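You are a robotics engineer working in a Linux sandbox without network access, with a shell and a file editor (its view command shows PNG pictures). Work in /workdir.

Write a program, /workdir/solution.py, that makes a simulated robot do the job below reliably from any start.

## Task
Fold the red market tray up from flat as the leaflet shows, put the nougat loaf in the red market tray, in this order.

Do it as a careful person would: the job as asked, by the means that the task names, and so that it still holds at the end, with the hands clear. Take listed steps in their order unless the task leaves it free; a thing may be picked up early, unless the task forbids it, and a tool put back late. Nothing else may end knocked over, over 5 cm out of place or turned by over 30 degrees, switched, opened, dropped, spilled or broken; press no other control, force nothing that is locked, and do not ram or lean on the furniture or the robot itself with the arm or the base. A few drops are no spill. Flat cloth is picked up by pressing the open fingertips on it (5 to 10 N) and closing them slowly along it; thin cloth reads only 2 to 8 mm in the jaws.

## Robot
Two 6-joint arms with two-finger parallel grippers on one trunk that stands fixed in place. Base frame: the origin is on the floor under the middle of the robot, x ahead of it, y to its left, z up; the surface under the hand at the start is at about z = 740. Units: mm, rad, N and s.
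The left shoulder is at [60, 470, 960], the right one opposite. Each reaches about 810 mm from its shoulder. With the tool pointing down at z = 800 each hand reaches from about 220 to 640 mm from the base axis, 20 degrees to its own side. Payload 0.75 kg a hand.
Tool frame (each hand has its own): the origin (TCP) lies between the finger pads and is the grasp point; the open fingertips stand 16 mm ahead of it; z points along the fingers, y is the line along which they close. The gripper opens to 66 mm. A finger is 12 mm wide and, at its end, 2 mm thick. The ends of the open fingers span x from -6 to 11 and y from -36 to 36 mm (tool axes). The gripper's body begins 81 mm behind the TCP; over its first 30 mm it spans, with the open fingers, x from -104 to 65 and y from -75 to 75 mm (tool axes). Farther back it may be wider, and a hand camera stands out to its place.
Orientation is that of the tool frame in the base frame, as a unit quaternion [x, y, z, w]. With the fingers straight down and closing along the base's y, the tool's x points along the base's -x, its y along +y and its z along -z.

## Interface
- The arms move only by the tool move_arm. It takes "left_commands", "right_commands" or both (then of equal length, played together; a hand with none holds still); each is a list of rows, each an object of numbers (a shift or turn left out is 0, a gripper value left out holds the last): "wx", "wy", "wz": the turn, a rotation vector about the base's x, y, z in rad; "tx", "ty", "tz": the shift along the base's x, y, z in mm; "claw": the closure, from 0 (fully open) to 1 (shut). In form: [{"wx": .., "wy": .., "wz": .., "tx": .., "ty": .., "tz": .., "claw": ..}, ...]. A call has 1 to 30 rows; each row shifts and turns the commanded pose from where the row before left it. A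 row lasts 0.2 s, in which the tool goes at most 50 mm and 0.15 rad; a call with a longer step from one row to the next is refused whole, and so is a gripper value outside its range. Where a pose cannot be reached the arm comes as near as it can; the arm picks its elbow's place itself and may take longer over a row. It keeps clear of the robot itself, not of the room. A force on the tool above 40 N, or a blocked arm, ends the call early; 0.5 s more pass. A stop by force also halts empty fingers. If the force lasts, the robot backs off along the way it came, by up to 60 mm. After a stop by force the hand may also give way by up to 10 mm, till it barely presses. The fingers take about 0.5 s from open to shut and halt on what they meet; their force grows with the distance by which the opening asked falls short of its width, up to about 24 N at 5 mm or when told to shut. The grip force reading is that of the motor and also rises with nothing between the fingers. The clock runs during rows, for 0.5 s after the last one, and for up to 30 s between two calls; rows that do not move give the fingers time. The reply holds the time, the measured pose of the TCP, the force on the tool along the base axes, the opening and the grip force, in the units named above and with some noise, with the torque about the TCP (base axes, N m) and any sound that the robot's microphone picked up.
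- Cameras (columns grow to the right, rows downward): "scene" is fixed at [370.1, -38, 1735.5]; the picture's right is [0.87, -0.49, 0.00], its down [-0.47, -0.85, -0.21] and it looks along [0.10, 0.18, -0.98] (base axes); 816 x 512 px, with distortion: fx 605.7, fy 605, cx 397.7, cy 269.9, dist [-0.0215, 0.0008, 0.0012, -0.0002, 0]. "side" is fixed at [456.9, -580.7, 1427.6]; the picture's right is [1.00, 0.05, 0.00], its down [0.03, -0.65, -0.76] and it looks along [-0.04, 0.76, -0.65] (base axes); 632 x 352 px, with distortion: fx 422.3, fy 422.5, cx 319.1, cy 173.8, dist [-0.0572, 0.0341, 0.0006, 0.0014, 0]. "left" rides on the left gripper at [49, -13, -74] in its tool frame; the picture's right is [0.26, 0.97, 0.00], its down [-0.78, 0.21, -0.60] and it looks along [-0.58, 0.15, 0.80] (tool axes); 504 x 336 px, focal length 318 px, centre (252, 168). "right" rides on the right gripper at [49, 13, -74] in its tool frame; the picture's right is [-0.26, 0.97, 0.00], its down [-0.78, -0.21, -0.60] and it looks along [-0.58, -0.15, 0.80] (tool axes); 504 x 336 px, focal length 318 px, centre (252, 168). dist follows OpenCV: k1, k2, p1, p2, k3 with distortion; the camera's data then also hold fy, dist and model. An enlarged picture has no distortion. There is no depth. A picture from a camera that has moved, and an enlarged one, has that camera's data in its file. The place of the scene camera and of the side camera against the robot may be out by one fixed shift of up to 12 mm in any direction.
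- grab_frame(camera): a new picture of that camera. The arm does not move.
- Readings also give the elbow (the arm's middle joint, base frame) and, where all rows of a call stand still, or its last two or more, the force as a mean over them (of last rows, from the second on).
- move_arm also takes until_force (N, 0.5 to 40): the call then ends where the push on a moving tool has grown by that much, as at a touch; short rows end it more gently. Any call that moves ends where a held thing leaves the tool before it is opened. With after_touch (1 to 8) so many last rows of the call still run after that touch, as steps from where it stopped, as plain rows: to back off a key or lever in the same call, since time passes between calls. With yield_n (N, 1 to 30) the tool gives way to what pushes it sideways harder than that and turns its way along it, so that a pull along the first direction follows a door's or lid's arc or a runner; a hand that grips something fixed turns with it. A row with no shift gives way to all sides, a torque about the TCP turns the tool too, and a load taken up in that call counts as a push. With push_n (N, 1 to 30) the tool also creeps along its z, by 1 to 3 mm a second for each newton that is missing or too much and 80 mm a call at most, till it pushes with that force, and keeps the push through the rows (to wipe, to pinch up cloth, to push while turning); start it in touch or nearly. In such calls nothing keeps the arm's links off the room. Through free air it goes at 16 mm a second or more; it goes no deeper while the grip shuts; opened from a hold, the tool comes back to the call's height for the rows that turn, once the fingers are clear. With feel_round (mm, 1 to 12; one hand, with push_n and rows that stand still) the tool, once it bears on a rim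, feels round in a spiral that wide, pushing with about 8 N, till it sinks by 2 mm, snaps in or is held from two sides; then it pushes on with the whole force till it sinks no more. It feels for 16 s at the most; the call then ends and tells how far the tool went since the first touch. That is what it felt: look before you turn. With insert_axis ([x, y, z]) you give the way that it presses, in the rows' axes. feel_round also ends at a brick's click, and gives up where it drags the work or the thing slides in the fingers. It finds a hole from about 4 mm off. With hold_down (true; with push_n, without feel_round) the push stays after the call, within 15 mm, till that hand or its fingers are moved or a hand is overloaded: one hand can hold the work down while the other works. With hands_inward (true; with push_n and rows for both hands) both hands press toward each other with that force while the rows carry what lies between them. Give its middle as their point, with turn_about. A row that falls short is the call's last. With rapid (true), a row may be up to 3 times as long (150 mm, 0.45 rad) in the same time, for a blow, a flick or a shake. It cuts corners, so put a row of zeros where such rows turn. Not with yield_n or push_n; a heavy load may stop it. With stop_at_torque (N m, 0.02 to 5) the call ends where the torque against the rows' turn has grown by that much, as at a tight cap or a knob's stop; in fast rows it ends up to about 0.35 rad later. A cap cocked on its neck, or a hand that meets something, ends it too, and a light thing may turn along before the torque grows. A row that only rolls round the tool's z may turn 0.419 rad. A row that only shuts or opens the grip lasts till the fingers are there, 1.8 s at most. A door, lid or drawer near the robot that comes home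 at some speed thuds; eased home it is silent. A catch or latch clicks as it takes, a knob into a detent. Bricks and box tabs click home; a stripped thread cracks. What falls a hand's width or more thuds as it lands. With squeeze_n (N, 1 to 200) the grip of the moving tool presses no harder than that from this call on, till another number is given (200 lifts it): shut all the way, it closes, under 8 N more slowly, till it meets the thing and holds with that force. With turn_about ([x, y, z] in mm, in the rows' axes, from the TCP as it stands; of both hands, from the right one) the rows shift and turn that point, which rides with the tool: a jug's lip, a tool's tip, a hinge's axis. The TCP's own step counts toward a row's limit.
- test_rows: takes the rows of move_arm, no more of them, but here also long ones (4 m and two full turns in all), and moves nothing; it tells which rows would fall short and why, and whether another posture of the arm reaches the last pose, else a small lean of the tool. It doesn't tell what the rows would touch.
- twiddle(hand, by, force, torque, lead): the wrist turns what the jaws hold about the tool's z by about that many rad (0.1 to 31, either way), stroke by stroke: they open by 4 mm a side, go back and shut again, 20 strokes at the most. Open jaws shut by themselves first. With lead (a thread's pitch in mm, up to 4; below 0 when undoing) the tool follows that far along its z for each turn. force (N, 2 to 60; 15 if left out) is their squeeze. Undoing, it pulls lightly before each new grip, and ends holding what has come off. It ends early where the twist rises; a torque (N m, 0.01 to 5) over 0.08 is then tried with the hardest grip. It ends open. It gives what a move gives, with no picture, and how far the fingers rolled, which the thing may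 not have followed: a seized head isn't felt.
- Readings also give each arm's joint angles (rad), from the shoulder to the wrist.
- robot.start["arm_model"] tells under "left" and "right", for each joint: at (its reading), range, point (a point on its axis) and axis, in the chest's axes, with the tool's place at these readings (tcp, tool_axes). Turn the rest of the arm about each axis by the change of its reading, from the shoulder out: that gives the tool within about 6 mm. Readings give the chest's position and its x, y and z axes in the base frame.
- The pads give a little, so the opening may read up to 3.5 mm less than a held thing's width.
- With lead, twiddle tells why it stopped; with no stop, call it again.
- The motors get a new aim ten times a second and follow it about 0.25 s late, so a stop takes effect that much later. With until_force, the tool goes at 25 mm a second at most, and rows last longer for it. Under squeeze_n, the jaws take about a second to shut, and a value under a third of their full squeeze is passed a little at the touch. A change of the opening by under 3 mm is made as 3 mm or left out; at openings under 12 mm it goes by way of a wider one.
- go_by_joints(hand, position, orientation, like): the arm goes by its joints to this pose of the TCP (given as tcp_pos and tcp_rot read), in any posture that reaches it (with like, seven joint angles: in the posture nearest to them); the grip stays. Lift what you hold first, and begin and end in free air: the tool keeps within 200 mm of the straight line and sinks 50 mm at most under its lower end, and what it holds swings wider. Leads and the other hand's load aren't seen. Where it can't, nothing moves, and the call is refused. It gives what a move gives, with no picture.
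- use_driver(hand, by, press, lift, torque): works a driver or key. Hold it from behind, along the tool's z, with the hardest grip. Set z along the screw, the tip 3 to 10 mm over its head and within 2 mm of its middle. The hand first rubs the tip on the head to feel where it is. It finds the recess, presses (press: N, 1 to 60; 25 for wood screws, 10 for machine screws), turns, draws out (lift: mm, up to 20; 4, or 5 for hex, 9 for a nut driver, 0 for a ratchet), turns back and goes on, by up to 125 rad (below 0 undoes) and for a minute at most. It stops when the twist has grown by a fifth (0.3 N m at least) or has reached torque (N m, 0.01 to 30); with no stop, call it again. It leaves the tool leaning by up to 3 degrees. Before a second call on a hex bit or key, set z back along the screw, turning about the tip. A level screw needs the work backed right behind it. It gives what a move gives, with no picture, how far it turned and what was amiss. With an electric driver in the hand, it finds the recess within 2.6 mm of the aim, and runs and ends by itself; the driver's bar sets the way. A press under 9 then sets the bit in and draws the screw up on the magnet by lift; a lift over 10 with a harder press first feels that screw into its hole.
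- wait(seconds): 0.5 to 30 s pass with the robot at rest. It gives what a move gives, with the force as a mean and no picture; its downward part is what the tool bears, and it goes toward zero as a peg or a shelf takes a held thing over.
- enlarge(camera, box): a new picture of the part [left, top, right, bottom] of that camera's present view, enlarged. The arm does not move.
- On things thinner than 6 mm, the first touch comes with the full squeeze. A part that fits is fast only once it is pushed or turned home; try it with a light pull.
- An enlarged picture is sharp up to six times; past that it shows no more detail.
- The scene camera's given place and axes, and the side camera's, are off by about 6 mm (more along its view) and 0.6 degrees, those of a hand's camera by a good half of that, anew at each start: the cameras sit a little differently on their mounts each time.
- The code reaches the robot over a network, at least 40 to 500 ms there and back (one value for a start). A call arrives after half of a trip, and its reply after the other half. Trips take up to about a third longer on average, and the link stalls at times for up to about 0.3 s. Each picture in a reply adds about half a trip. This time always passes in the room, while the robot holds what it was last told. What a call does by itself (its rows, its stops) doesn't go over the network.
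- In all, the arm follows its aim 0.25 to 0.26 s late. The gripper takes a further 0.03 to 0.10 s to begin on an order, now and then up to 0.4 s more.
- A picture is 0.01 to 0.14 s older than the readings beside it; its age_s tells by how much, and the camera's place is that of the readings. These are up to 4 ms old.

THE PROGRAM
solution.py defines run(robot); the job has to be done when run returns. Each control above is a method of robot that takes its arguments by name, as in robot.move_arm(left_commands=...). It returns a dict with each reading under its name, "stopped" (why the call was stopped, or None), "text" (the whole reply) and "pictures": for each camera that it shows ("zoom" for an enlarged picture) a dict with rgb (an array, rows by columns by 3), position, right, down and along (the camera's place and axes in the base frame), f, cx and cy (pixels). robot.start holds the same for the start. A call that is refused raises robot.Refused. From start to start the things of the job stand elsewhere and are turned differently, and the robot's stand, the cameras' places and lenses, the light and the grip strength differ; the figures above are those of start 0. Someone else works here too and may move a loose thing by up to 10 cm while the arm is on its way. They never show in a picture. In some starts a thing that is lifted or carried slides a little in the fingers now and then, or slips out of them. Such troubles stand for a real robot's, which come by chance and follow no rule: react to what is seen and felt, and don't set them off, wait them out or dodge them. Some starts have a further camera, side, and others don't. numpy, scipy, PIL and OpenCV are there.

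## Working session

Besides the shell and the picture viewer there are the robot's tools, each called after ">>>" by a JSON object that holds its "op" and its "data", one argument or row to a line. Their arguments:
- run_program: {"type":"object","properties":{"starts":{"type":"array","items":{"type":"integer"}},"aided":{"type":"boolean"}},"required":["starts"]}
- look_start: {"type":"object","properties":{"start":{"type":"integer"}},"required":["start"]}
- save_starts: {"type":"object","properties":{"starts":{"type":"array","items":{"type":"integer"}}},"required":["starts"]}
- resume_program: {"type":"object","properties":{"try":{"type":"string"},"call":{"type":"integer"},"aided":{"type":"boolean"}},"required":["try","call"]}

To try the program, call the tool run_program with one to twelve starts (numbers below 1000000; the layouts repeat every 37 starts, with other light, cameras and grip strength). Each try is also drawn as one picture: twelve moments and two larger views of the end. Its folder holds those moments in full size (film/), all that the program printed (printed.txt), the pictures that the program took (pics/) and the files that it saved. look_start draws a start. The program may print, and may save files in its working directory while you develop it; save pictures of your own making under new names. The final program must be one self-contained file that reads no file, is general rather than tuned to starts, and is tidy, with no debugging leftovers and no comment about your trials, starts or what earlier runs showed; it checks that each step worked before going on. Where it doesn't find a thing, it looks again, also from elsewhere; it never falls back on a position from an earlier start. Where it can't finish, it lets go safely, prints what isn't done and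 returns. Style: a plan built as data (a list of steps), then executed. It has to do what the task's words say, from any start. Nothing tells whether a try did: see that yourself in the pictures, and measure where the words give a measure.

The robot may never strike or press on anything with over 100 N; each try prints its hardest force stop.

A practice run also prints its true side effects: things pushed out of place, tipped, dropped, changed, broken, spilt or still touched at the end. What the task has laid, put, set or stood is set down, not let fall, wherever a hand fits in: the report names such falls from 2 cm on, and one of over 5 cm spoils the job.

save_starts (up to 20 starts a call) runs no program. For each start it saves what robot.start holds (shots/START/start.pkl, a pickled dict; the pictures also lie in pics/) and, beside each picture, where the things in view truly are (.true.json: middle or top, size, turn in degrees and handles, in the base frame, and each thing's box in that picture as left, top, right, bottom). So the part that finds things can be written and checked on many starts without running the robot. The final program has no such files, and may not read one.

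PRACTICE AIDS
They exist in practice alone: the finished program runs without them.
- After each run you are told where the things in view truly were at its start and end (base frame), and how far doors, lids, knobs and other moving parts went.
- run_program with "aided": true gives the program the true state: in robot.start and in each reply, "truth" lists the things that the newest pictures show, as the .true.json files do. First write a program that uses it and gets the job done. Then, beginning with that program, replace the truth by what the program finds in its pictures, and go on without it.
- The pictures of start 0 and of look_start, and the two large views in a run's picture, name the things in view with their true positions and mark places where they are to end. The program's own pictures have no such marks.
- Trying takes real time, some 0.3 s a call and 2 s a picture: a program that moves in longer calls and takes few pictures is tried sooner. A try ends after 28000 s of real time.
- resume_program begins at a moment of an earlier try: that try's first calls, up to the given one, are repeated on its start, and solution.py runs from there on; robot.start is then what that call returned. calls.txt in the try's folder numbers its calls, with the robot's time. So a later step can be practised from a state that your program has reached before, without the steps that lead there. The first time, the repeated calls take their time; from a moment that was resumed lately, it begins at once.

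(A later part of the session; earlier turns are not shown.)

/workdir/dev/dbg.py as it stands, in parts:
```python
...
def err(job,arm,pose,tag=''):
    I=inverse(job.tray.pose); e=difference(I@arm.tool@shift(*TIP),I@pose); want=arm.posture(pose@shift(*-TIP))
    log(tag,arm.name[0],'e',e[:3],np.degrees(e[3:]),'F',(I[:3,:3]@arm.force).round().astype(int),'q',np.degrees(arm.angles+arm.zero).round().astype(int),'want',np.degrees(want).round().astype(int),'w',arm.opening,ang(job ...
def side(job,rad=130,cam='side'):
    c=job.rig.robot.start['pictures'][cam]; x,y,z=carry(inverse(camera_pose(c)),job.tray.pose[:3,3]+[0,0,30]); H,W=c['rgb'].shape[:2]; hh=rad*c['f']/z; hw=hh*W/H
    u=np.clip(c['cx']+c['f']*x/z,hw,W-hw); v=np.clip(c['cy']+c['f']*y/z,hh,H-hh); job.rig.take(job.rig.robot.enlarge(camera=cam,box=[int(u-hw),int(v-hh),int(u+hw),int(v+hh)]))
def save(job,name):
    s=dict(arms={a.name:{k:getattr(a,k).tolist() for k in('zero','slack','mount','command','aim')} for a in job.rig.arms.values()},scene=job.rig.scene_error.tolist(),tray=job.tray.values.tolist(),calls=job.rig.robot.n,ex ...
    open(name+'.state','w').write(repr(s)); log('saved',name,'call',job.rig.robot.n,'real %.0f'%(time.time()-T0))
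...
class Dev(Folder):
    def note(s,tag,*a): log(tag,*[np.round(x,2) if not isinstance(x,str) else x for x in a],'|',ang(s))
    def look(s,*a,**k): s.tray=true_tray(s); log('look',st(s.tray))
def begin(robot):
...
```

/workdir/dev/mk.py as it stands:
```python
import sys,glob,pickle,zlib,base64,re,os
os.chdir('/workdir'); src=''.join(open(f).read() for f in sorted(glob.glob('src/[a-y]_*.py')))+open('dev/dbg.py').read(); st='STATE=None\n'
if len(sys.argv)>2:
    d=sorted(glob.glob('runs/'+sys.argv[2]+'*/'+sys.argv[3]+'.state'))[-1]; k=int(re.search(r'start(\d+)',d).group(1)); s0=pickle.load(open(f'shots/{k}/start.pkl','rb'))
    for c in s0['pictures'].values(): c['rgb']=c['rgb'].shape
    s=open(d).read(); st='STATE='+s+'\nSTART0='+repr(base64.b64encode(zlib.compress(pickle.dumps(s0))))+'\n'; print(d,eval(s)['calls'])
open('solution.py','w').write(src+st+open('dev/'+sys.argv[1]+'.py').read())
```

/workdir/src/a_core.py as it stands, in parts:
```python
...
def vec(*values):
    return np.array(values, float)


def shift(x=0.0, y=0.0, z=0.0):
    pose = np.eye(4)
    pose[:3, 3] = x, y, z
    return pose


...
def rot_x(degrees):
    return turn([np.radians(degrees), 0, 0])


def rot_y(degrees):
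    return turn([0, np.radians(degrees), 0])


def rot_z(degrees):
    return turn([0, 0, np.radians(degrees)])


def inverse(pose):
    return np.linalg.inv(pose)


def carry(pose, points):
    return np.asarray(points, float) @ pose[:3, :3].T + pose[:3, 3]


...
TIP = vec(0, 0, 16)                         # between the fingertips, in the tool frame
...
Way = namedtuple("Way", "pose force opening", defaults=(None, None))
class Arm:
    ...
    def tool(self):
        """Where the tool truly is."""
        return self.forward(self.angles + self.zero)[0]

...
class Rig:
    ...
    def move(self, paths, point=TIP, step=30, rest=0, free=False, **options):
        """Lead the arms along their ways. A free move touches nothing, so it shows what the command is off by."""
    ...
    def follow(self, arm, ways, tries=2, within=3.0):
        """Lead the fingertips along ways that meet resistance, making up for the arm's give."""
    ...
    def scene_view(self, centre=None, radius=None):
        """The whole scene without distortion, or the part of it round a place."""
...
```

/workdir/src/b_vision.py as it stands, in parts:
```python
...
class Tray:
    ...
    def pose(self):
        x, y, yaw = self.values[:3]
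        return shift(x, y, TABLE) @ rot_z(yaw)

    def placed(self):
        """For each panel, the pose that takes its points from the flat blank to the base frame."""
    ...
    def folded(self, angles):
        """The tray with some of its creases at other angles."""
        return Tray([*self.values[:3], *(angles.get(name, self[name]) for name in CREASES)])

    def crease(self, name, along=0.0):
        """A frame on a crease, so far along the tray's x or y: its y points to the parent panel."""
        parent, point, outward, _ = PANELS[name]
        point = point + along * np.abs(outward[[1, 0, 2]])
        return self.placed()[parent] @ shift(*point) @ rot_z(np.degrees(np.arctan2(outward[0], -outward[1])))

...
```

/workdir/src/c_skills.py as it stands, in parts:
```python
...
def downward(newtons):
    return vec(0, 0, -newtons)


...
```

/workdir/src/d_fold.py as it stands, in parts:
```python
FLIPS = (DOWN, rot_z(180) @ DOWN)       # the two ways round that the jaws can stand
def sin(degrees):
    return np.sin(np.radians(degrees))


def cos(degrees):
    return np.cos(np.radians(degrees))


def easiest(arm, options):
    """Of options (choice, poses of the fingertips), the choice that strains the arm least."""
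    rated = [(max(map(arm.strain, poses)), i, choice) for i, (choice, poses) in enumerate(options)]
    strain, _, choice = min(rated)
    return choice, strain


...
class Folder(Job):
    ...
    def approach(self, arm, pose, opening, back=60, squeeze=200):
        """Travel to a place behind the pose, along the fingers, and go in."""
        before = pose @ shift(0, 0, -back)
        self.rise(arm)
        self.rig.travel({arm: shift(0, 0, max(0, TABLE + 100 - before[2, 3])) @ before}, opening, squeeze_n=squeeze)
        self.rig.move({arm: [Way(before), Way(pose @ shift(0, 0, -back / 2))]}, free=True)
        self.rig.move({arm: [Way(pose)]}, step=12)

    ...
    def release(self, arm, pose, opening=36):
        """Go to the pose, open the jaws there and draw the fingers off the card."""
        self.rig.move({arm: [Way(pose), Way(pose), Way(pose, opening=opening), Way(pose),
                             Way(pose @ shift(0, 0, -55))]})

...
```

>>> {"op": "resume_program", "data": {
  "try": "runs/039_start1",
  "call": 225,
  "aided": true
}}

```text
start 1: the program ran to its end; ended at 583 s after 19 calls; force stops 0; side effects: market tray back is still touched; picture: runs/044_start1/film.png
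truly, at the start (base frame, mm): red market tray middle [423.0, 8.0, 741.0], turned 100.0 degrees; nougat loaf middle [489.0, -341.0, 757.0], turned -178.0 degrees; red market tray inside top [419.0, 7.0, 742.0], turned 100.0 degrees; red market tray right back ear middle [331.0, 104.0, 741.0], turned to 0.0 degrees (shut 90.0, open 0.0); red market tray right outer wall middle [403.0, 121.0, 741.0], turned to 0.0 degrees (shut 90.0, open 0.0); red market tray right wall top middle [398.0, 146.0, 741.0], turned to -0.0 degrees (shut 90.0, open 0.0); red market tray right inner wall middle [394.0, 171.0, 741.0], turned to -0.0 degrees (shut 90.0, open 0.0); red market tray back wall middle [348.0, -5.0, 741.0], turned to -0.0 degrees (shut 90.0, open 0.0); red market tray right front ear middle [476.0, 130.0, 741.0], turned to 0.0 degrees (shut 90.0, open 0.0); red market tray front wall middle [497.0, 21.0, 741.0], turned to -0.0 degrees (shut 90.0, open 0.0); red market tray left back ear middle [370.0, -114.0, 741.0], turned to 0.0 degrees (shut 90.0, open 0.0); red market tray left inner wall middle [452.0, -155.0, 741.0], turned to -0.0 degrees (shut 90.0, open 0.0); red market tray left wall top middle [448.0, -130.0, 741.0], turned to -0.0 degrees (shut 90.0, open 0.0); red market tray left outer wall middle [443.0, -105.0, 741.0], turned to 0.0 degrees (shut 90.0, open 0.0); red market tray left front ear middle [515.0, -88.0, 741.0], turned to -0.0 degrees (shut 90.0, open 0.0); leaflet middle [714.0, 13.0, 873.0], turned -74.0 degrees
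truly, at the end (base frame, mm): red market tray middle [384.0, 117.0, 743.0], turned -95.0 degrees; nougat loaf middle [489.0, -341.0, 757.0], turned -178.0 degrees; red market tray inside top [388.0, 117.0, 744.0], turned -95.0 degrees; red market tray right back ear middle [425.0, 3.0, 766.0], turned to 1.4 degrees (shut 90.0, open 0.0); red market tray left inner wall middle [391.0, 215.0, 792.0], turned to 73.2 degrees (shut 90.0, open 0.0); red market tray left wall top middle [393.0, 237.0, 783.0], turned to 36.8 degrees (shut 90.0, open 0.0); red market tray left back ear middle [420.0, 203.0, 765.0], turned to 89.4 degrees (shut 90.0, open 0.0); red market tray left outer wall middle [392.0, 222.0, 762.0], turned to 51.4 degrees (shut 90.0, open 0.0); red market tray left front ear middle [355.0, 213.0, 769.0], turned to 77.1 degrees (shut 90.0, open 0.0); red market tray right outer wall middle [375.0, 3.0, 742.0], turned to 0.6 degrees (shut 90.0, open 0.0); red market tray right wall top middle [373.0, -23.0, 743.0], turned to 0.8 degrees (shut 90.0, open 0.0); red market tray back wall middle [435.0, 113.0, 768.0], turned to 92.0 degrees (shut 90.0, open 0.0); red market tray right inner wall middle [371.0, -48.0, 743.0], turned to 0.3 degrees (shut 90.0, open 0.0); red market tray right front ear middle [322.0, 11.0, 763.0], turned to 9.8 degrees (shut 90.0, open 0.0); red market tray front wall middle [326.0, 122.0, 764.0], turned to 76.9 degrees (shut 90.0, open 0.0); leaflet middle [714.0, 14.0, 873.0], turned -74.0 degrees
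truly, parts that move: red market tray right back ear turns from 90 (shut) to 0 (open) degrees: 0 at the start, 0 to 1.5 on the way, 1.4 at the end; red market tray right outer wall turns from 90 (shut) to 0 (open) degrees: 0 at the start, 0 to 0.6 on the way, 0.6 at the end; red market tray right wall top turns from 90 (shut) to 0 (open) degrees: -0 at the start, -0 to 0.8 on the way, 0.8 at the end; red market tray right inner wall turns from 90 (shut) to 0 (open) degrees: -0 at the start, -0 to 0.3 on the way, 0.3 at the end; red market tray back wall turns from 90 (shut) to 0 (open) degrees: -0 at the start, -0 to 92 on the way, 92 at the end; red market tray right front ear turns from 90 (shut) to 0 (open) degrees: 0 at the start, 0 to 9.8 on the way, 9.8 at the end; red market tray front wall turns from 90 (shut) to 0 (open) degrees: -0 at the start, -0 to 87.4 on the way, 76.9 at the end; red market tray left back ear turns from 90 (shut) to 0 (open) degrees: 0 at the start, 0 to 90.1 on the way, 89.4 at the end
```

```bash
cd /workdir; dev/L | sed 's/ q \[.*want \[[^]]*\]//; s/@[^ ]* //' | cut -c1-200
```

```text
runs/044_start1/
look w+=77 e-+=90 w-=87 e--=90 o-=90 t-=53 i-=126
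look w+=78 e-+=90 w-=87 e--=90 o-=90 t-=55 i-=124
look w+=80 e-+=90 w-=87 e--=90 o-=90 t-=55 i-=124
far 0.7881087685867271
upright r e [0.3 3.7 1.7] [-1.7  0.4 -2.2] F [-5  5  0] w 2.5 w+=83 e-+=90 w-=87 e--=90 o-=90 t-=54 i-=125 tilt1
saved far call 233 real 21
down1 l e [-0.9  1.8 -3.4] [ 0.2  0.1 -0.4] F [ 0  0 17] w 5.5 w+=92 e-+=90 w-=87 e--=90 o-=90 t-=66 i-=114 tilt1
down4 l e [-0.8  1.7 -4.8] [ 0.5 -0.1 -0.2] F [ 3  4 18] w 5.5 w+=92 e-+=90 w-=87 e--=90 o-=90 t-=66 i-=114 tilt1
down1 l e [-0.2 -0.6 -2.1] [ 0.   0.1 -0.3] F [ 3  3 13] w 5.7 w+=92 e-+=90 w-=86 e--=90 o-=90 t-=66 i-=114 tilt1
down4 l e [-0.2 -1.4 -5.4] [-0.2 -0.  -0.3] F [ 4  3 14] w 5.9 w+=92 e-+=90 w-=86 e--=90 o-=90 t-=67 i-=113 tilt1
down1 l e [-0.2  0.  -0.9] [-0.1 -0.1 -0. ] F [1 2 7] w 6.0 w+=92 e-+=90 w-=86 e--=90 o-=90 t-=66 i-=114 tilt1
down4 l e [-0.1  0.3 -3.3] [ 0.1 -0.2  0. ] F [1 2 9] w 6.2 w+=92 e-+=90 w-=86 e--=90 o-=90 t-=66 i-=114 tilt1
look w+=92 e-+=89 w-=77 e+-=10 e--=77 o-=52 t-=37 i-=73
```

```bash
cd /workdir
cat > dev/e26.py <<'E'
def roll(job,arm,end):
    rig=job.rig; tray=job.tray; F=tray.pose@rot_z(90-90*end)
    def jaws(I,lean,w=None):
        if w is None: w=(92.5-I[0])/cos(lean)
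        return F@shift(*I)@rot_y(lean)@shift(w/2,0,0)@rot_z(90),w
    def tips(a,d,lean,w=None,s=26,off=0):
        return jaws(carry(inverse(F)@tray.folded({('outer',end):a,('top',end):d*0.35,('inner',end):d*0.65}).placed()['inner',end],vec(end*(142+s),0,-off)),lean,w)
    def flat(lean,s): return jaws(vec(85.3-s*sin(lean),0,49.2-s*cos(lean)),lean)
    A=[tips(51,20,35,40,26,12),tips(70,25,35,40),tips(88,35,38,40),tips(90,55,42,42,24),tips(90,78,46,42,20),tips(90,100,50,None,15),tips(90,115,55,None,11)]
    B=[flat(55,11),flat(55,11),flat(45,12),flat(35,14),flat(25,17),flat(15,21),flat(7,25),flat(0,29)]
    flip,strain=easiest(arm,((f,[p@f for p,w in A+B]) for f in FLIPS)); job.note('roll',strain)
    job.approach(arm,A[0][0]@flip,40)
    for way,miss in rig.follow(arm,[Way(p@flip,None,w) for p,w in A[1:]],tries=0): err(job,arm,way.pose,'w%.0f'%way.opening)
    for k,(p,w) in enumerate(B):
        for i in range(2):
            ok=rig.move({arm:[Way(p@flip,downward(8 if k==0 else 15 if k<3 else 10),w if k<3 else 0)]},rest=8 if k==1 else 1,step=10,squeeze_n=12); err(job,arm,p@flip,'B%d'%k)
            if ok: break
        if k==1: side(job,100)
    side(job,100)
def run(robot):
    job=begin(robot); rig,arm=job.rig,job.left; job.look(); R=job.right
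    grip=np.array(job.extra[1]); fr=job.tray.crease(('wall',-1)); g2=fr@rot_x(-12)@inverse(fr)@grip
    rig.move({R:[Way(g2,downward(5))]}); job.look(); job.extra[1]=g2.tolist()
    roll(job,arm,-1); save(job,'squeezed')
    job.release(arm,arm.tool@shift(*TIP),20); job.look(); job.release(R,g2,20); job.look(); job.rig.scene_view(job.tray.pose[:3,3],200); save(job,'end1')
E
python3 dev/mk.py e26 037 flap
```

```text
runs/037_start1/flap.state 200
```

>>> {"op": "resume_program", "data": {
  "try": "runs/037_start1",
  "call": 200,
  "aided": true
}}

```text
start 1: the program ran to its end; ended at 545 s after 23 calls; force stops 0; side effects: none; picture: runs/045_start1/film.png
truly, at the start (base frame, mm): red market tray middle [423.0, 8.0, 741.0], turned 100.0 degrees; nougat loaf middle [489.0, -341.0, 757.0], turned -178.0 degrees; red market tray inside top [419.0, 7.0, 742.0], turned 100.0 degrees; red market tray right back ear middle [331.0, 104.0, 741.0], turned to 0.0 degrees (shut 90.0, open 0.0); red market tray right outer wall middle [403.0, 121.0, 741.0], turned to 0.0 degrees (shut 90.0, open 0.0); red market tray right wall top middle [398.0, 146.0, 741.0], turned to -0.0 degrees (shut 90.0, open 0.0); red market tray right inner wall middle [394.0, 171.0, 741.0], turned to -0.0 degrees (shut 90.0, open 0.0); red market tray back wall middle [348.0, -5.0, 741.0], turned to -0.0 degrees (shut 90.0, open 0.0); red market tray right front ear middle [476.0, 130.0, 741.0], turned to 0.0 degrees (shut 90.0, open 0.0); red market tray front wall middle [497.0, 21.0, 741.0], turned to -0.0 degrees (shut 90.0, open 0.0); red market tray left back ear middle [370.0, -114.0, 741.0], turned to 0.0 degrees (shut 90.0, open 0.0); red market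 tray left inner wall middle [452.0, -155.0, 741.0], turned to -0.0 degrees (shut 90.0, open 0.0); red market tray left wall top middle [448.0, -130.0, 741.0], turned to -0.0 degrees (shut 90.0, open 0.0); red market tray left outer wall middle [443.0, -105.0, 741.0], turned to 0.0 degrees (shut 90.0, open 0.0); red market tray left front ear middle [515.0, -88.0, 741.0], turned to -0.0 degrees (shut 90.0, open 0.0); leaflet middle [714.0, 13.0, 873.0], turned -74.0 degrees
truly, at the end (base frame, mm): red market tray middle [379.0, 122.0, 741.0], turned -92.0 degrees; nougat loaf middle [489.0, -341.0, 757.0], turned -178.0 degrees; red market tray inside top [383.0, 121.0, 742.0], turned -92.0 degrees; red market tray left inner wall middle [383.0, 224.0, 794.0], turned to 72.9 degrees (shut 90.0, open 0.0); red market tray left wall top middle [384.0, 243.0, 780.0], turned to 25.8 degrees (shut 90.0, open 0.0); red market tray left back ear middle [419.0, 214.0, 768.0], turned to 75.8 degrees (shut 90.0, open 0.0); red market tray right front ear middle [321.0, 14.0, 763.0], turned to 9.8 degrees (shut 90.0, open 0.0); red market tray left outer wall middle [383.0, 227.0, 759.0], turned to 50.3 degrees (shut 90.0, open 0.0); red market tray left front ear middle [347.0, 217.0, 767.0], turned to 76.6 degrees (shut 90.0, open 0.0); red market tray front wall middle [321.0, 124.0, 764.0], turned to 76.8 degrees (shut 90.0, open 0.0); red market tray right outer wall middle [374.0, 7.0, 741.0], turned to 0.4 degrees (shut 90.0, open 0.0); red market tray right wall top middle [373.0, -19.0, 741.0], turned to 0.8 degrees (shut 90.0, open 0.0); red market tray back wall middle [437.0, 119.0, 764.0], turned to 75.2 degrees (shut 90.0, open 0.0); red market tray right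 back ear middle [431.0, 8.0, 762.0], turned to 0.3 degrees (shut 90.0, open 0.0); red market tray right inner wall middle [372.0, -44.0, 742.0], turned to 0.3 degrees (shut 90.0, open 0.0); leaflet middle [714.0, 14.0, 873.0], turned -74.0 degrees
truly, parts that move: red market tray right back ear turns from 90 (shut) to 0 (open) degrees: 0 at the start, 0 to 0.3 on the way, 0.3 at the end; red market tray right outer wall turns from 90 (shut) to 0 (open) degrees: 0 at the start, 0 to 0.6 on the way, 0.4 at the end; red market tray right wall top turns from 90 (shut) to 0 (open) degrees: -0 at the start, -0 to 0.8 on the way, 0.8 at the end; red market tray right inner wall turns from 90 (shut) to 0 (open) degrees: -0 at the start, -0 to 0.3 on the way, 0.3 at the end; red market tray back wall turns from 90 (shut) to 0 (open) degrees: -0 at the start, -0 to 76.3 on the way, 75.2 at the end; red market tray right front ear turns from 90 (shut) to 0 (open) degrees: 0 at the start, 0 to 9.8 on the way, 9.8 at the end; red market tray front wall turns from 90 (shut) to 0 (open) degrees: -0 at the start, -0 to 88.8 on the way, 76.8 at the end; red market tray left back ear turns from 90 (shut) to 0 (open) degrees: 0 at the start, 0 to 91.4 on the way, 75.8 at the end
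```

```bash
cd /workdir; dev/L | sed 's/ q \[.*want \[[^]]*\]//; s/@[^ ]* //' | cut -c1-200
```

```text
runs/045_start1/
look w+=72 e-+=76 w-=77 e+-=10 e--=77 o-=51 i-=19
look w+=72 e-+=76 w-=88 e+-=10 e--=85 o-=47 i-=19
roll 0.61 | w+=72 e-+=76 w-=88 e+-=10 e--=85 o-=47 i-=19
w40 l e [ 2.9  1.8 -1.4] [-0.2  0.4  0.1] F [ 0  0 -3] w 39.8 w+=71 e-+=84 w-=89 e+-=10 e--=88 o-=76 t-=3 i-=22
w40 l e [-0.8 -0.  -0.8] [-0.2  0.2  0.4] F [-2 -3  2] w 39.8 w+=71 e-+=91 w-=89 e+-=10 e--=90 o-=90 t-=6 i-=27
w42 l e [0.5 1.2 1.2] [ 0.5 -0.   0.2] F [1 2 3] w 42.8 w+=71 e-+=91 w-=89 e+-=10 e--=90 o-=91 t-=13 i-=42
w42 l e [ 0.8 -0.1  1. ] [ 0.2 -0.4 -0. ] F [0 2 4] w 43.0 w+=71 e-+=89 w-=89 e+-=10 e--=89 o-=90 t-=15 i-=64
w30 l e [-1.  -1.2 -1.7] [-0.2  0.  -0.3] F [0 0 4] w 30.2 w+=71 e-+=89 w-=89 e+-=10 e--=89 o-=88 t-=15 i-=93
w27 l e [-1.3  0.1 -0.3] [-0.2  0.1 -0. ] F [-1  0  4] w 24.8 w+=71 e-+=89 w-=89 e+-=10 e--=89 o-=89 t-=12 i-=107
B0 l e [ 0.2  0.  -2.2] [ 0.3  1.3 -0.9] F [ 1 -1 17] w 30.1 w+=71 e-+=90 w-=89 e+-=10 e--=90 o-=90 t-=15 i-=114
B1 l e [ 0.2 -0.2 -5.3] [ 1.1  2.5 -1.7] F [ 7  2 25] w 31.9 w+=72 e-+=89 w-=88 e+-=10 e--=89 o-=90 t-=23 i-=110
B2 l e [ 0.5 -2.3 -7.8] [ 1.2  3.2 -2.4] F [ 7  2 19] w 27.3 w+=72 e-+=89 w-=89 e+-=10 e--=90 o-=90 t-=27 i-=112
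B3 l e [ 1.1 -3.  -6.7] [ 0.2  1.7 -1.5] F [ 3 -1 14] w 21.8 w+=73 e-+=90 w-=89 e+-=10 e--=90 o-=90 t-=29 i-=116
B4 l e [ 0.6 -3.3 -7.4] [-0.   1.5 -1.4] F [ 2 -1 10] w 18.3 w+=74 e-+=90 w-=89 e+-=10 e--=90 o-=90 t-=35 i-=118
B5 l e [-0.2 -3.6 -5. ] [-0.2  1.3 -0.6] F [ 0 -1 11] w 14.3 w+=74 e-+=90 w-=89 e+-=10 e--=90 o-=90 t-=39 i-=121
B6 l e [-1.5 -3.3 -3.7] [-0.3  1.1 -0.4] F [ 0 -2 10] w 9.2 w+=75 e-+=90 w-=89 e+-=10 e--=90 o-=90 t-=48 i-=124
B7 l e [-1.4 -2.8 -3.6] [-0.8  0.8  0.1] F [-4 -4 11] w 6.6 w+=76 e-+=90 w-=89 e+-=10 e--=90 o-=90 t-=52 i-=125
saved squeezed call 220 real 28
look w+=75 e-+=76 w-=88 e+-=10 e--=86 o-=52 t-=26 i-=74
look w+=75 e-+=76 w-=77 e+-=10 e--=77 o-=50 t-=26 i-=73
saved end1 call 223 real 33
```

```bash
cd /workdir && ls src dev && wc -l src/* && cat src/a_core.py
```

```text
dev:
L
a.png
an1.py
an2.py
base.py
dbg.py
e1.py
e10.py
e11.py
e12.py
e13.py
e14.py
e15.py
e16.py
e17.py
e18.py
e19.py
e2.py
e20.py
e21.py
e22.py
e23.py
e24.py
e25.py
e26.py
e3.py
e4.py
e5.py
e6.py
e7.py
e8.py
e9.py
fit1.py
fit2.py
flap.py
kin.py
lib0.py
lib1.py
lib2.py
mk.py
mont.py
pnp.py
reach.py
rect.py
s0.png
s1.png
s2.png
sheet.py
t1.py
t2.py
t3.py
t4.py
top.py

src:
a_core.py
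b_vision.py
c_skills.py
d_fold.py
  304 src/a_core.py
  268 src/b_vision.py
   56 src/c_skills.py
  242 src/d_fold.py
  870 total
"""Fold the red market tray up from flat and put the nougat loaf into it.

Lengths are in mm, forces in N and angles in degrees (joint angles in rad).
A pose is a 4 x 4 matrix.
"""
from collections import namedtuple

import cv2
import numpy as np
from scipy.ndimage import map_coordinates
from scipy.optimize import least_squares
from scipy.spatial.transform import Rotation

TABLE = 740.0
HANDS = ("left", "right")


class Failed(Exception):
    """A step could not be done."""


# ---------------------------------------------------------------- poses

def vec(*values):
    return np.array(values, float)


def shift(x=0.0, y=0.0, z=0.0):
    pose = np.eye(4)
    pose[:3, 3] = x, y, z
    return pose


def turn(rotvec):
    pose = np.eye(4)
    pose[:3, :3] = cv2.Rodrigues(np.array(rotvec, float))[0]
    return pose


def rot_x(degrees):
    return turn([np.radians(degrees), 0, 0])


def rot_y(degrees):
    return turn([0, np.radians(degrees), 0])


def rot_z(degrees):
    return turn([0, 0, np.radians(degrees)])


def inverse(pose):
    return np.linalg.inv(pose)


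def carry(pose, points):
    return np.asarray(points, float) @ pose[:3, :3].T + pose[:3, 3]


def difference(to, start):
    """Shift and rotation vector, in base axes, that lead from one pose to another."""
    rotvec = Rotation.from_matrix(to[:3, :3] @ start[:3, :3].T).as_rotvec()
    return np.r_[to[:3, 3] - start[:3, 3], rotvec]


def displaced(pose, step):
    """The pose after a shift and a turn about its own origin, both in base axes."""
    moved = turn(step[3:]) @ pose
    moved[:3, 3] = pose[:3, 3] + step[:3]
    return moved


def wrap(degrees, period=360):
    return (degrees + period / 2) % period - period / 2


DOWN = np.diag([-1.0, 1.0, -1.0, 1.0])      # fingers straight down, closing along y
TIP = vec(0, 0, 16)                         # between the fingertips, in the tool frame
WRIST = vec(0, 0, -200)                     # where the wrist's axes meet
OPEN = 66.0
# Corners of the gripper's body in the tool frame: its rail and the cameras on either side.
BODY = np.array([(x, side * y, z) for x, y in ((15, 75), (-15, 75), (65, 22), (-104, 25))
                 for side in (1, -1) for z in (-81, -115)], float)
GIVE = vec(40, 40, 8, 0.12, 0.12, 0.12)     # the most that a command may lead the tool by
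PLATFORM = (190.0, 835.0)                   # front edge and top of the robot's own platform
BACK = 590.0                                # the hands keep this side of the table's back part


# ---------------------------------------------------------------- arms

# A waypoint: the pose of the working point of the tool, the force that it is to exert
# there (base axes) and the opening of the jaws.
Way = namedtuple("Way", "pose force opening", defaults=(None, None))


class Arm:
    """Kinematics of one arm, with the give and the friction of its joints."""

    JOINTS = [0, 1, 3, 4, 5, 6]
    STIFFNESS = vec(43, 265, 227, 10.4, 37, 10.4)               # N m / rad
    DEAD_BAND = vec(1.9, 12.4, 6.8, 3.8, 2.9, 3.2) / 1000       # rad

    def __init__(self, name, start):
        model = start["arm_model"][name]
        chest = np.round(start["chest position"])
        self.name = name
        self.side = 1 if name == "left" else -1
        self.home = np.array(model["at"])[self.JOINTS]
        self.limits = np.array(model["range"])[self.JOINTS]
        self.points = np.array(model["point"])[self.JOINTS] + chest
        self.axes = np.array(model["axis"], float)[self.JOINTS]
        self.axes /= np.linalg.norm(self.axes, axis=1)[:, None]
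        self.home_tool = shift(*(model["tcp"] + chest)) @ turn(
            Rotation.from_matrix(np.transpose(model["tool_axes"])).as_rotvec())
        self.zero = np.zeros(6)         # what the joint readings are off by
        self.slack = np.zeros(6)        # the side of its dead band that each joint is on
        self.read(start)
        self.mount = inverse(self.reading) @ camera_pose(start["pictures"][name])
        self.command = shift(*self.reading[:3, 3] + vec(0, 0, 7)) @ DOWN
        self.aim = self.tool

    def read(self, reply):
        rotvec = Rotation.from_quat(reply[self.name + "_tcp_rot"]).as_rotvec()
        self.reading = shift(*reply[self.name + "_tcp_pos"]) @ turn(rotvec)
        self.angles = self.solve(self.reading, np.array(reply[self.name + "_joint angles"])[self.JOINTS])
        self.force = np.array(reply[self.name + "_ft_force"])
        self.moment = np.array(reply[self.name + "_moment"])
        self.opening = reply[self.name + "_grip_width"]

    @property
    def tool(self):
        """Where the tool truly is."""
        return self.forward(self.angles + self.zero)[0]

    def forward(self, angles):
        """The tool's pose, and a point on and the direction of each joint's axis."""
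        pose, points, axes = np.eye(4), [], []
        for point, axis, angle in zip(self.points, self.axes, angles - self.home):
            points.append(carry(pose, point))
            axes.append(pose[:3, :3] @ axis)
            pose = pose @ shift(*point) @ turn(axis * angle) @ shift(*-point)
        return pose @ self.home_tool, np.array(points), np.array(axes)

    def solve(self, pose, angles):
        for _ in range(40):
            tool, points, axes = self.forward(angles)
            error = difference(pose, tool)
            if np.abs(error[:3]).max() < 0.01 and np.abs(error[3:]).max() < 5e-5:
                break
            jacobian = np.c_[np.cross(axes, tool[:3, 3] - points), axes].T
            step = np.linalg.lstsq(jacobian, error, rcond=None)[0]
            angles = angles + step * min(1, 0.3 / np.abs(step).max())
        return angles

    def posture(self, tool):
        """The joint angles for a pose, with the elbow up and the wrist bent forward."""
        x, y, _ = carry(tool, WRIST) - self.points[1]
        angles = vec(-np.arctan2(y, x), 0.3, 1.3, 0, 1.3, 0)
        upright = self.forward(angles)[0]
        upright[:3, 3] += carry(tool, WRIST) - carry(upright, WRIST)
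        angles = self.solve(upright, angles)
        now, _, axes = self.forward(np.r_[angles[:3], 0, 0, 0])
        basis = np.transpose([axes[3], axes[4], np.cross(axes[3], axes[4])])
        angles[3:] = Rotation.from_matrix(basis.T @ tool[:3, :3] @ now[:3, :3].T @ basis).as_euler("XYX")
        return self.solve(tool, angles)

    def strain(self, pose):
        """How awkward it is to have the fingertips at a pose: up to 1 will do."""
        tool = pose @ shift(*-TIP)
        stretch = self.stretch(tool)
        if stretch > 585:
            return stretch / 400
        roll, bend, spin = np.abs(self.posture(tool)[3:])
        x, _, z = carry(tool, BODY).T
        return max((stretch - 480) / 85, (360 - stretch) / 120, (1 - bend) / 0.65, (bend - 1.6) / 0.5,
                   (roll - 1) / 1.0, (spin - 1.8) / 1.1, (TABLE + 40 - z.min()) / 32,
                   (70 - np.maximum(x - PLATFORM[0], z - PLATFORM[1]).min()) / 50,
                   ((x - 0.2 * (z - TABLE)).max() - BACK + 70) / 65)

    def stretch(self, tool):
        """Distance of the wrist from the shoulder; the arm is straight at about 600."""
        return np.linalg.norm(carry(tool, WRIST) - self.points[1])

    def command_for(self, angles, force, point):
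        """The pose to command so that the joints rest at these angles and exert the force."""
        tool, points, axes = self.forward(angles)
        loads = [((points[2] + points[4]) / 2, vec(0, 0, 10.0), 3),
                 (points[4] + 0.45 * (tool[:3, 3] - points[4]), vec(0, 0, 1.57), 6)]
        if force is not None:
            loads.append((carry(tool, point), force, 6))
        torque = np.zeros(6)
        for place, load, n in loads:
            torque[:n] += np.sum(np.cross(place - points[:n], load) * axes[:n], axis=1) / 1000
        aim = angles - self.zero + self.DEAD_BAND * self.slack + torque / self.STIFFNESS
        return self.forward(aim)[0]

    def plan(self, ways, point, step):
        """Commanded poses and openings, row by row, that take the working point along the ways."""
        angles = self.solve(self.aim, self.angles + self.zero)
        here, rows = self.aim @ shift(*point), []
        for way in ways:
            whole = difference(way.pose, here)
            count = int(np.ceil(max(np.linalg.norm(whole[:3]) / step, np.linalg.norm(whole[3:]) / 0.11, 1)))
            for i in range(1, count + 1):
                self.aim = displaced(here, whole * i / count) @ shift(*-point)
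                before, angles = angles, self.solve(self.aim, angles)
                self.slack = np.clip(self.slack + (angles - before) / 0.001, -1, 1)
                if way.force is not None and way.force[2] < 0:
                    self.slack[1] = 1
                rows.append((self.command_for(angles, way.force, point), way.opening))
            here = way.pose
        return rows

    def row(self, command, opening):
        step = difference(command, self.command)
        step[:3] *= min(1, 49 / (np.linalg.norm(step[:3]) + 1e-9))
        step[3:] *= min(1, 0.149 / (np.linalg.norm(step[3:]) + 1e-9))
        self.command = displaced(self.command, step)
        row = dict(zip(("tx", "ty", "tz", "wx", "wy", "wz"), map(float, step)))
        if opening is not None:
            row["claw"] = float(np.clip(1 - opening / OPEN, 0, 1))
        return row


class Rig:
    """Both arms and the cameras."""

    def __init__(self, robot):
        self.robot = robot
        self.arms = {name: Arm(name, robot.start) for name in HANDS}
        self.left, self.right = self.arms.values()
        self.scene_error = np.zeros(6)
        self.reply = robot.start

    def take(self, reply):
        self.reply = reply
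        if "left_tcp_pos" in reply:
            for arm in self.arms.values():
                arm.read(reply)
        return reply

    def move(self, paths, point=TIP, step=30, rest=0, free=False, **options):
        """Lead the arms along their ways. A free move touches nothing, so it shows what the command is off by."""
        rows = {}
        for arm, ways in paths.items():
            if free:
                arm.aim = arm.tool
            rows[arm] = arm.plan(ways, np.asarray(point, float), step)
        count = max(map(len, rows.values())) + rest + free
        for first in range(0, count, 30):
            commands = {arm.name + "_commands": [arm.row(*planned[min(i, len(planned) - 1)])
                                                 for i in range(first, min(count, first + 30))]
                        for arm, planned in rows.items()}
            if self.take(self.robot.move_arm(**commands, **options))["stopped"]:
                for arm in paths:
                    arm.command, arm.aim = arm.reading, arm.tool
                return False
        if free:
            for arm in paths:
                miss = difference(arm.tool, arm.aim)
                far = np.linalg.norm(miss[:3]) > 8 or np.linalg.norm(miss[3:]) > 0.04
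                arm.command = displaced(arm.command, miss * (1 if far else 0.7))
        return True

    def follow(self, arm, ways, tries=2, within=3.0):
        """Lead the fingertips along ways that meet resistance, making up for the arm's give."""
        bias = np.zeros(6)
        for way in ways:
            for _ in range(tries + 1):
                if self.move({arm: [way._replace(pose=displaced(way.pose, bias))]}, step=15):
                    miss = difference(way.pose, arm.tool @ shift(*TIP))
                    bias = np.clip(bias + 0.6 * miss, -GIVE, GIVE)
                    yield way, miss
                    if np.linalg.norm(miss[:3]) < within:
                        break

    def travel(self, goals, opening=None, **options):
        """Take the fingertips to these poses through free air, joint by joint."""
        paths = {}
        for arm, pose in goals.items():
            start, end = arm.angles + arm.zero, arm.posture(pose @ shift(*-TIP))
            sweep = np.abs(end - start) @ vec(11, 11, 9, 7, 7, 7)
            paths[arm] = [Way(arm.forward(angles)[0] @ shift(*TIP), opening=opening)
                          for angles in np.linspace(start, end, int(sweep / 1.5) + 2)[1:]]
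        return self.move(paths, step=40, free=True, **options)

    def hand_view(self, arm):
        picture = self.take(self.robot.grab_frame(camera=arm.name))["pictures"][arm.name]
        return View(picture, arm.tool @ arm.mount)

    def scene_view(self, centre=None, radius=None):
        """The whole scene without distortion, or the part of it round a place."""
        camera = self.robot.start["pictures"]["scene"]
        height, width = camera["rgb"].shape[:2]
        box = [0, 0, width, height]
        if centre is not None:
            x, y, z = carry(inverse(camera_pose(camera)), centre)
            half = min(radius * camera["f"] / z, height / 2) * vec(width / height, 1)
            middle = np.clip(vec(camera["cx"], camera["cy"]) + camera["f"] * vec(x, y) / z,
                             half, vec(width, height) - half)
            box = [int(v) for v in (*(middle - half), *(middle + half))]
        picture = self.take(self.robot.enlarge(camera="scene", box=box))["pictures"]["zoom"]
        return View(picture, displaced(camera_pose(picture), self.scene_error))
```

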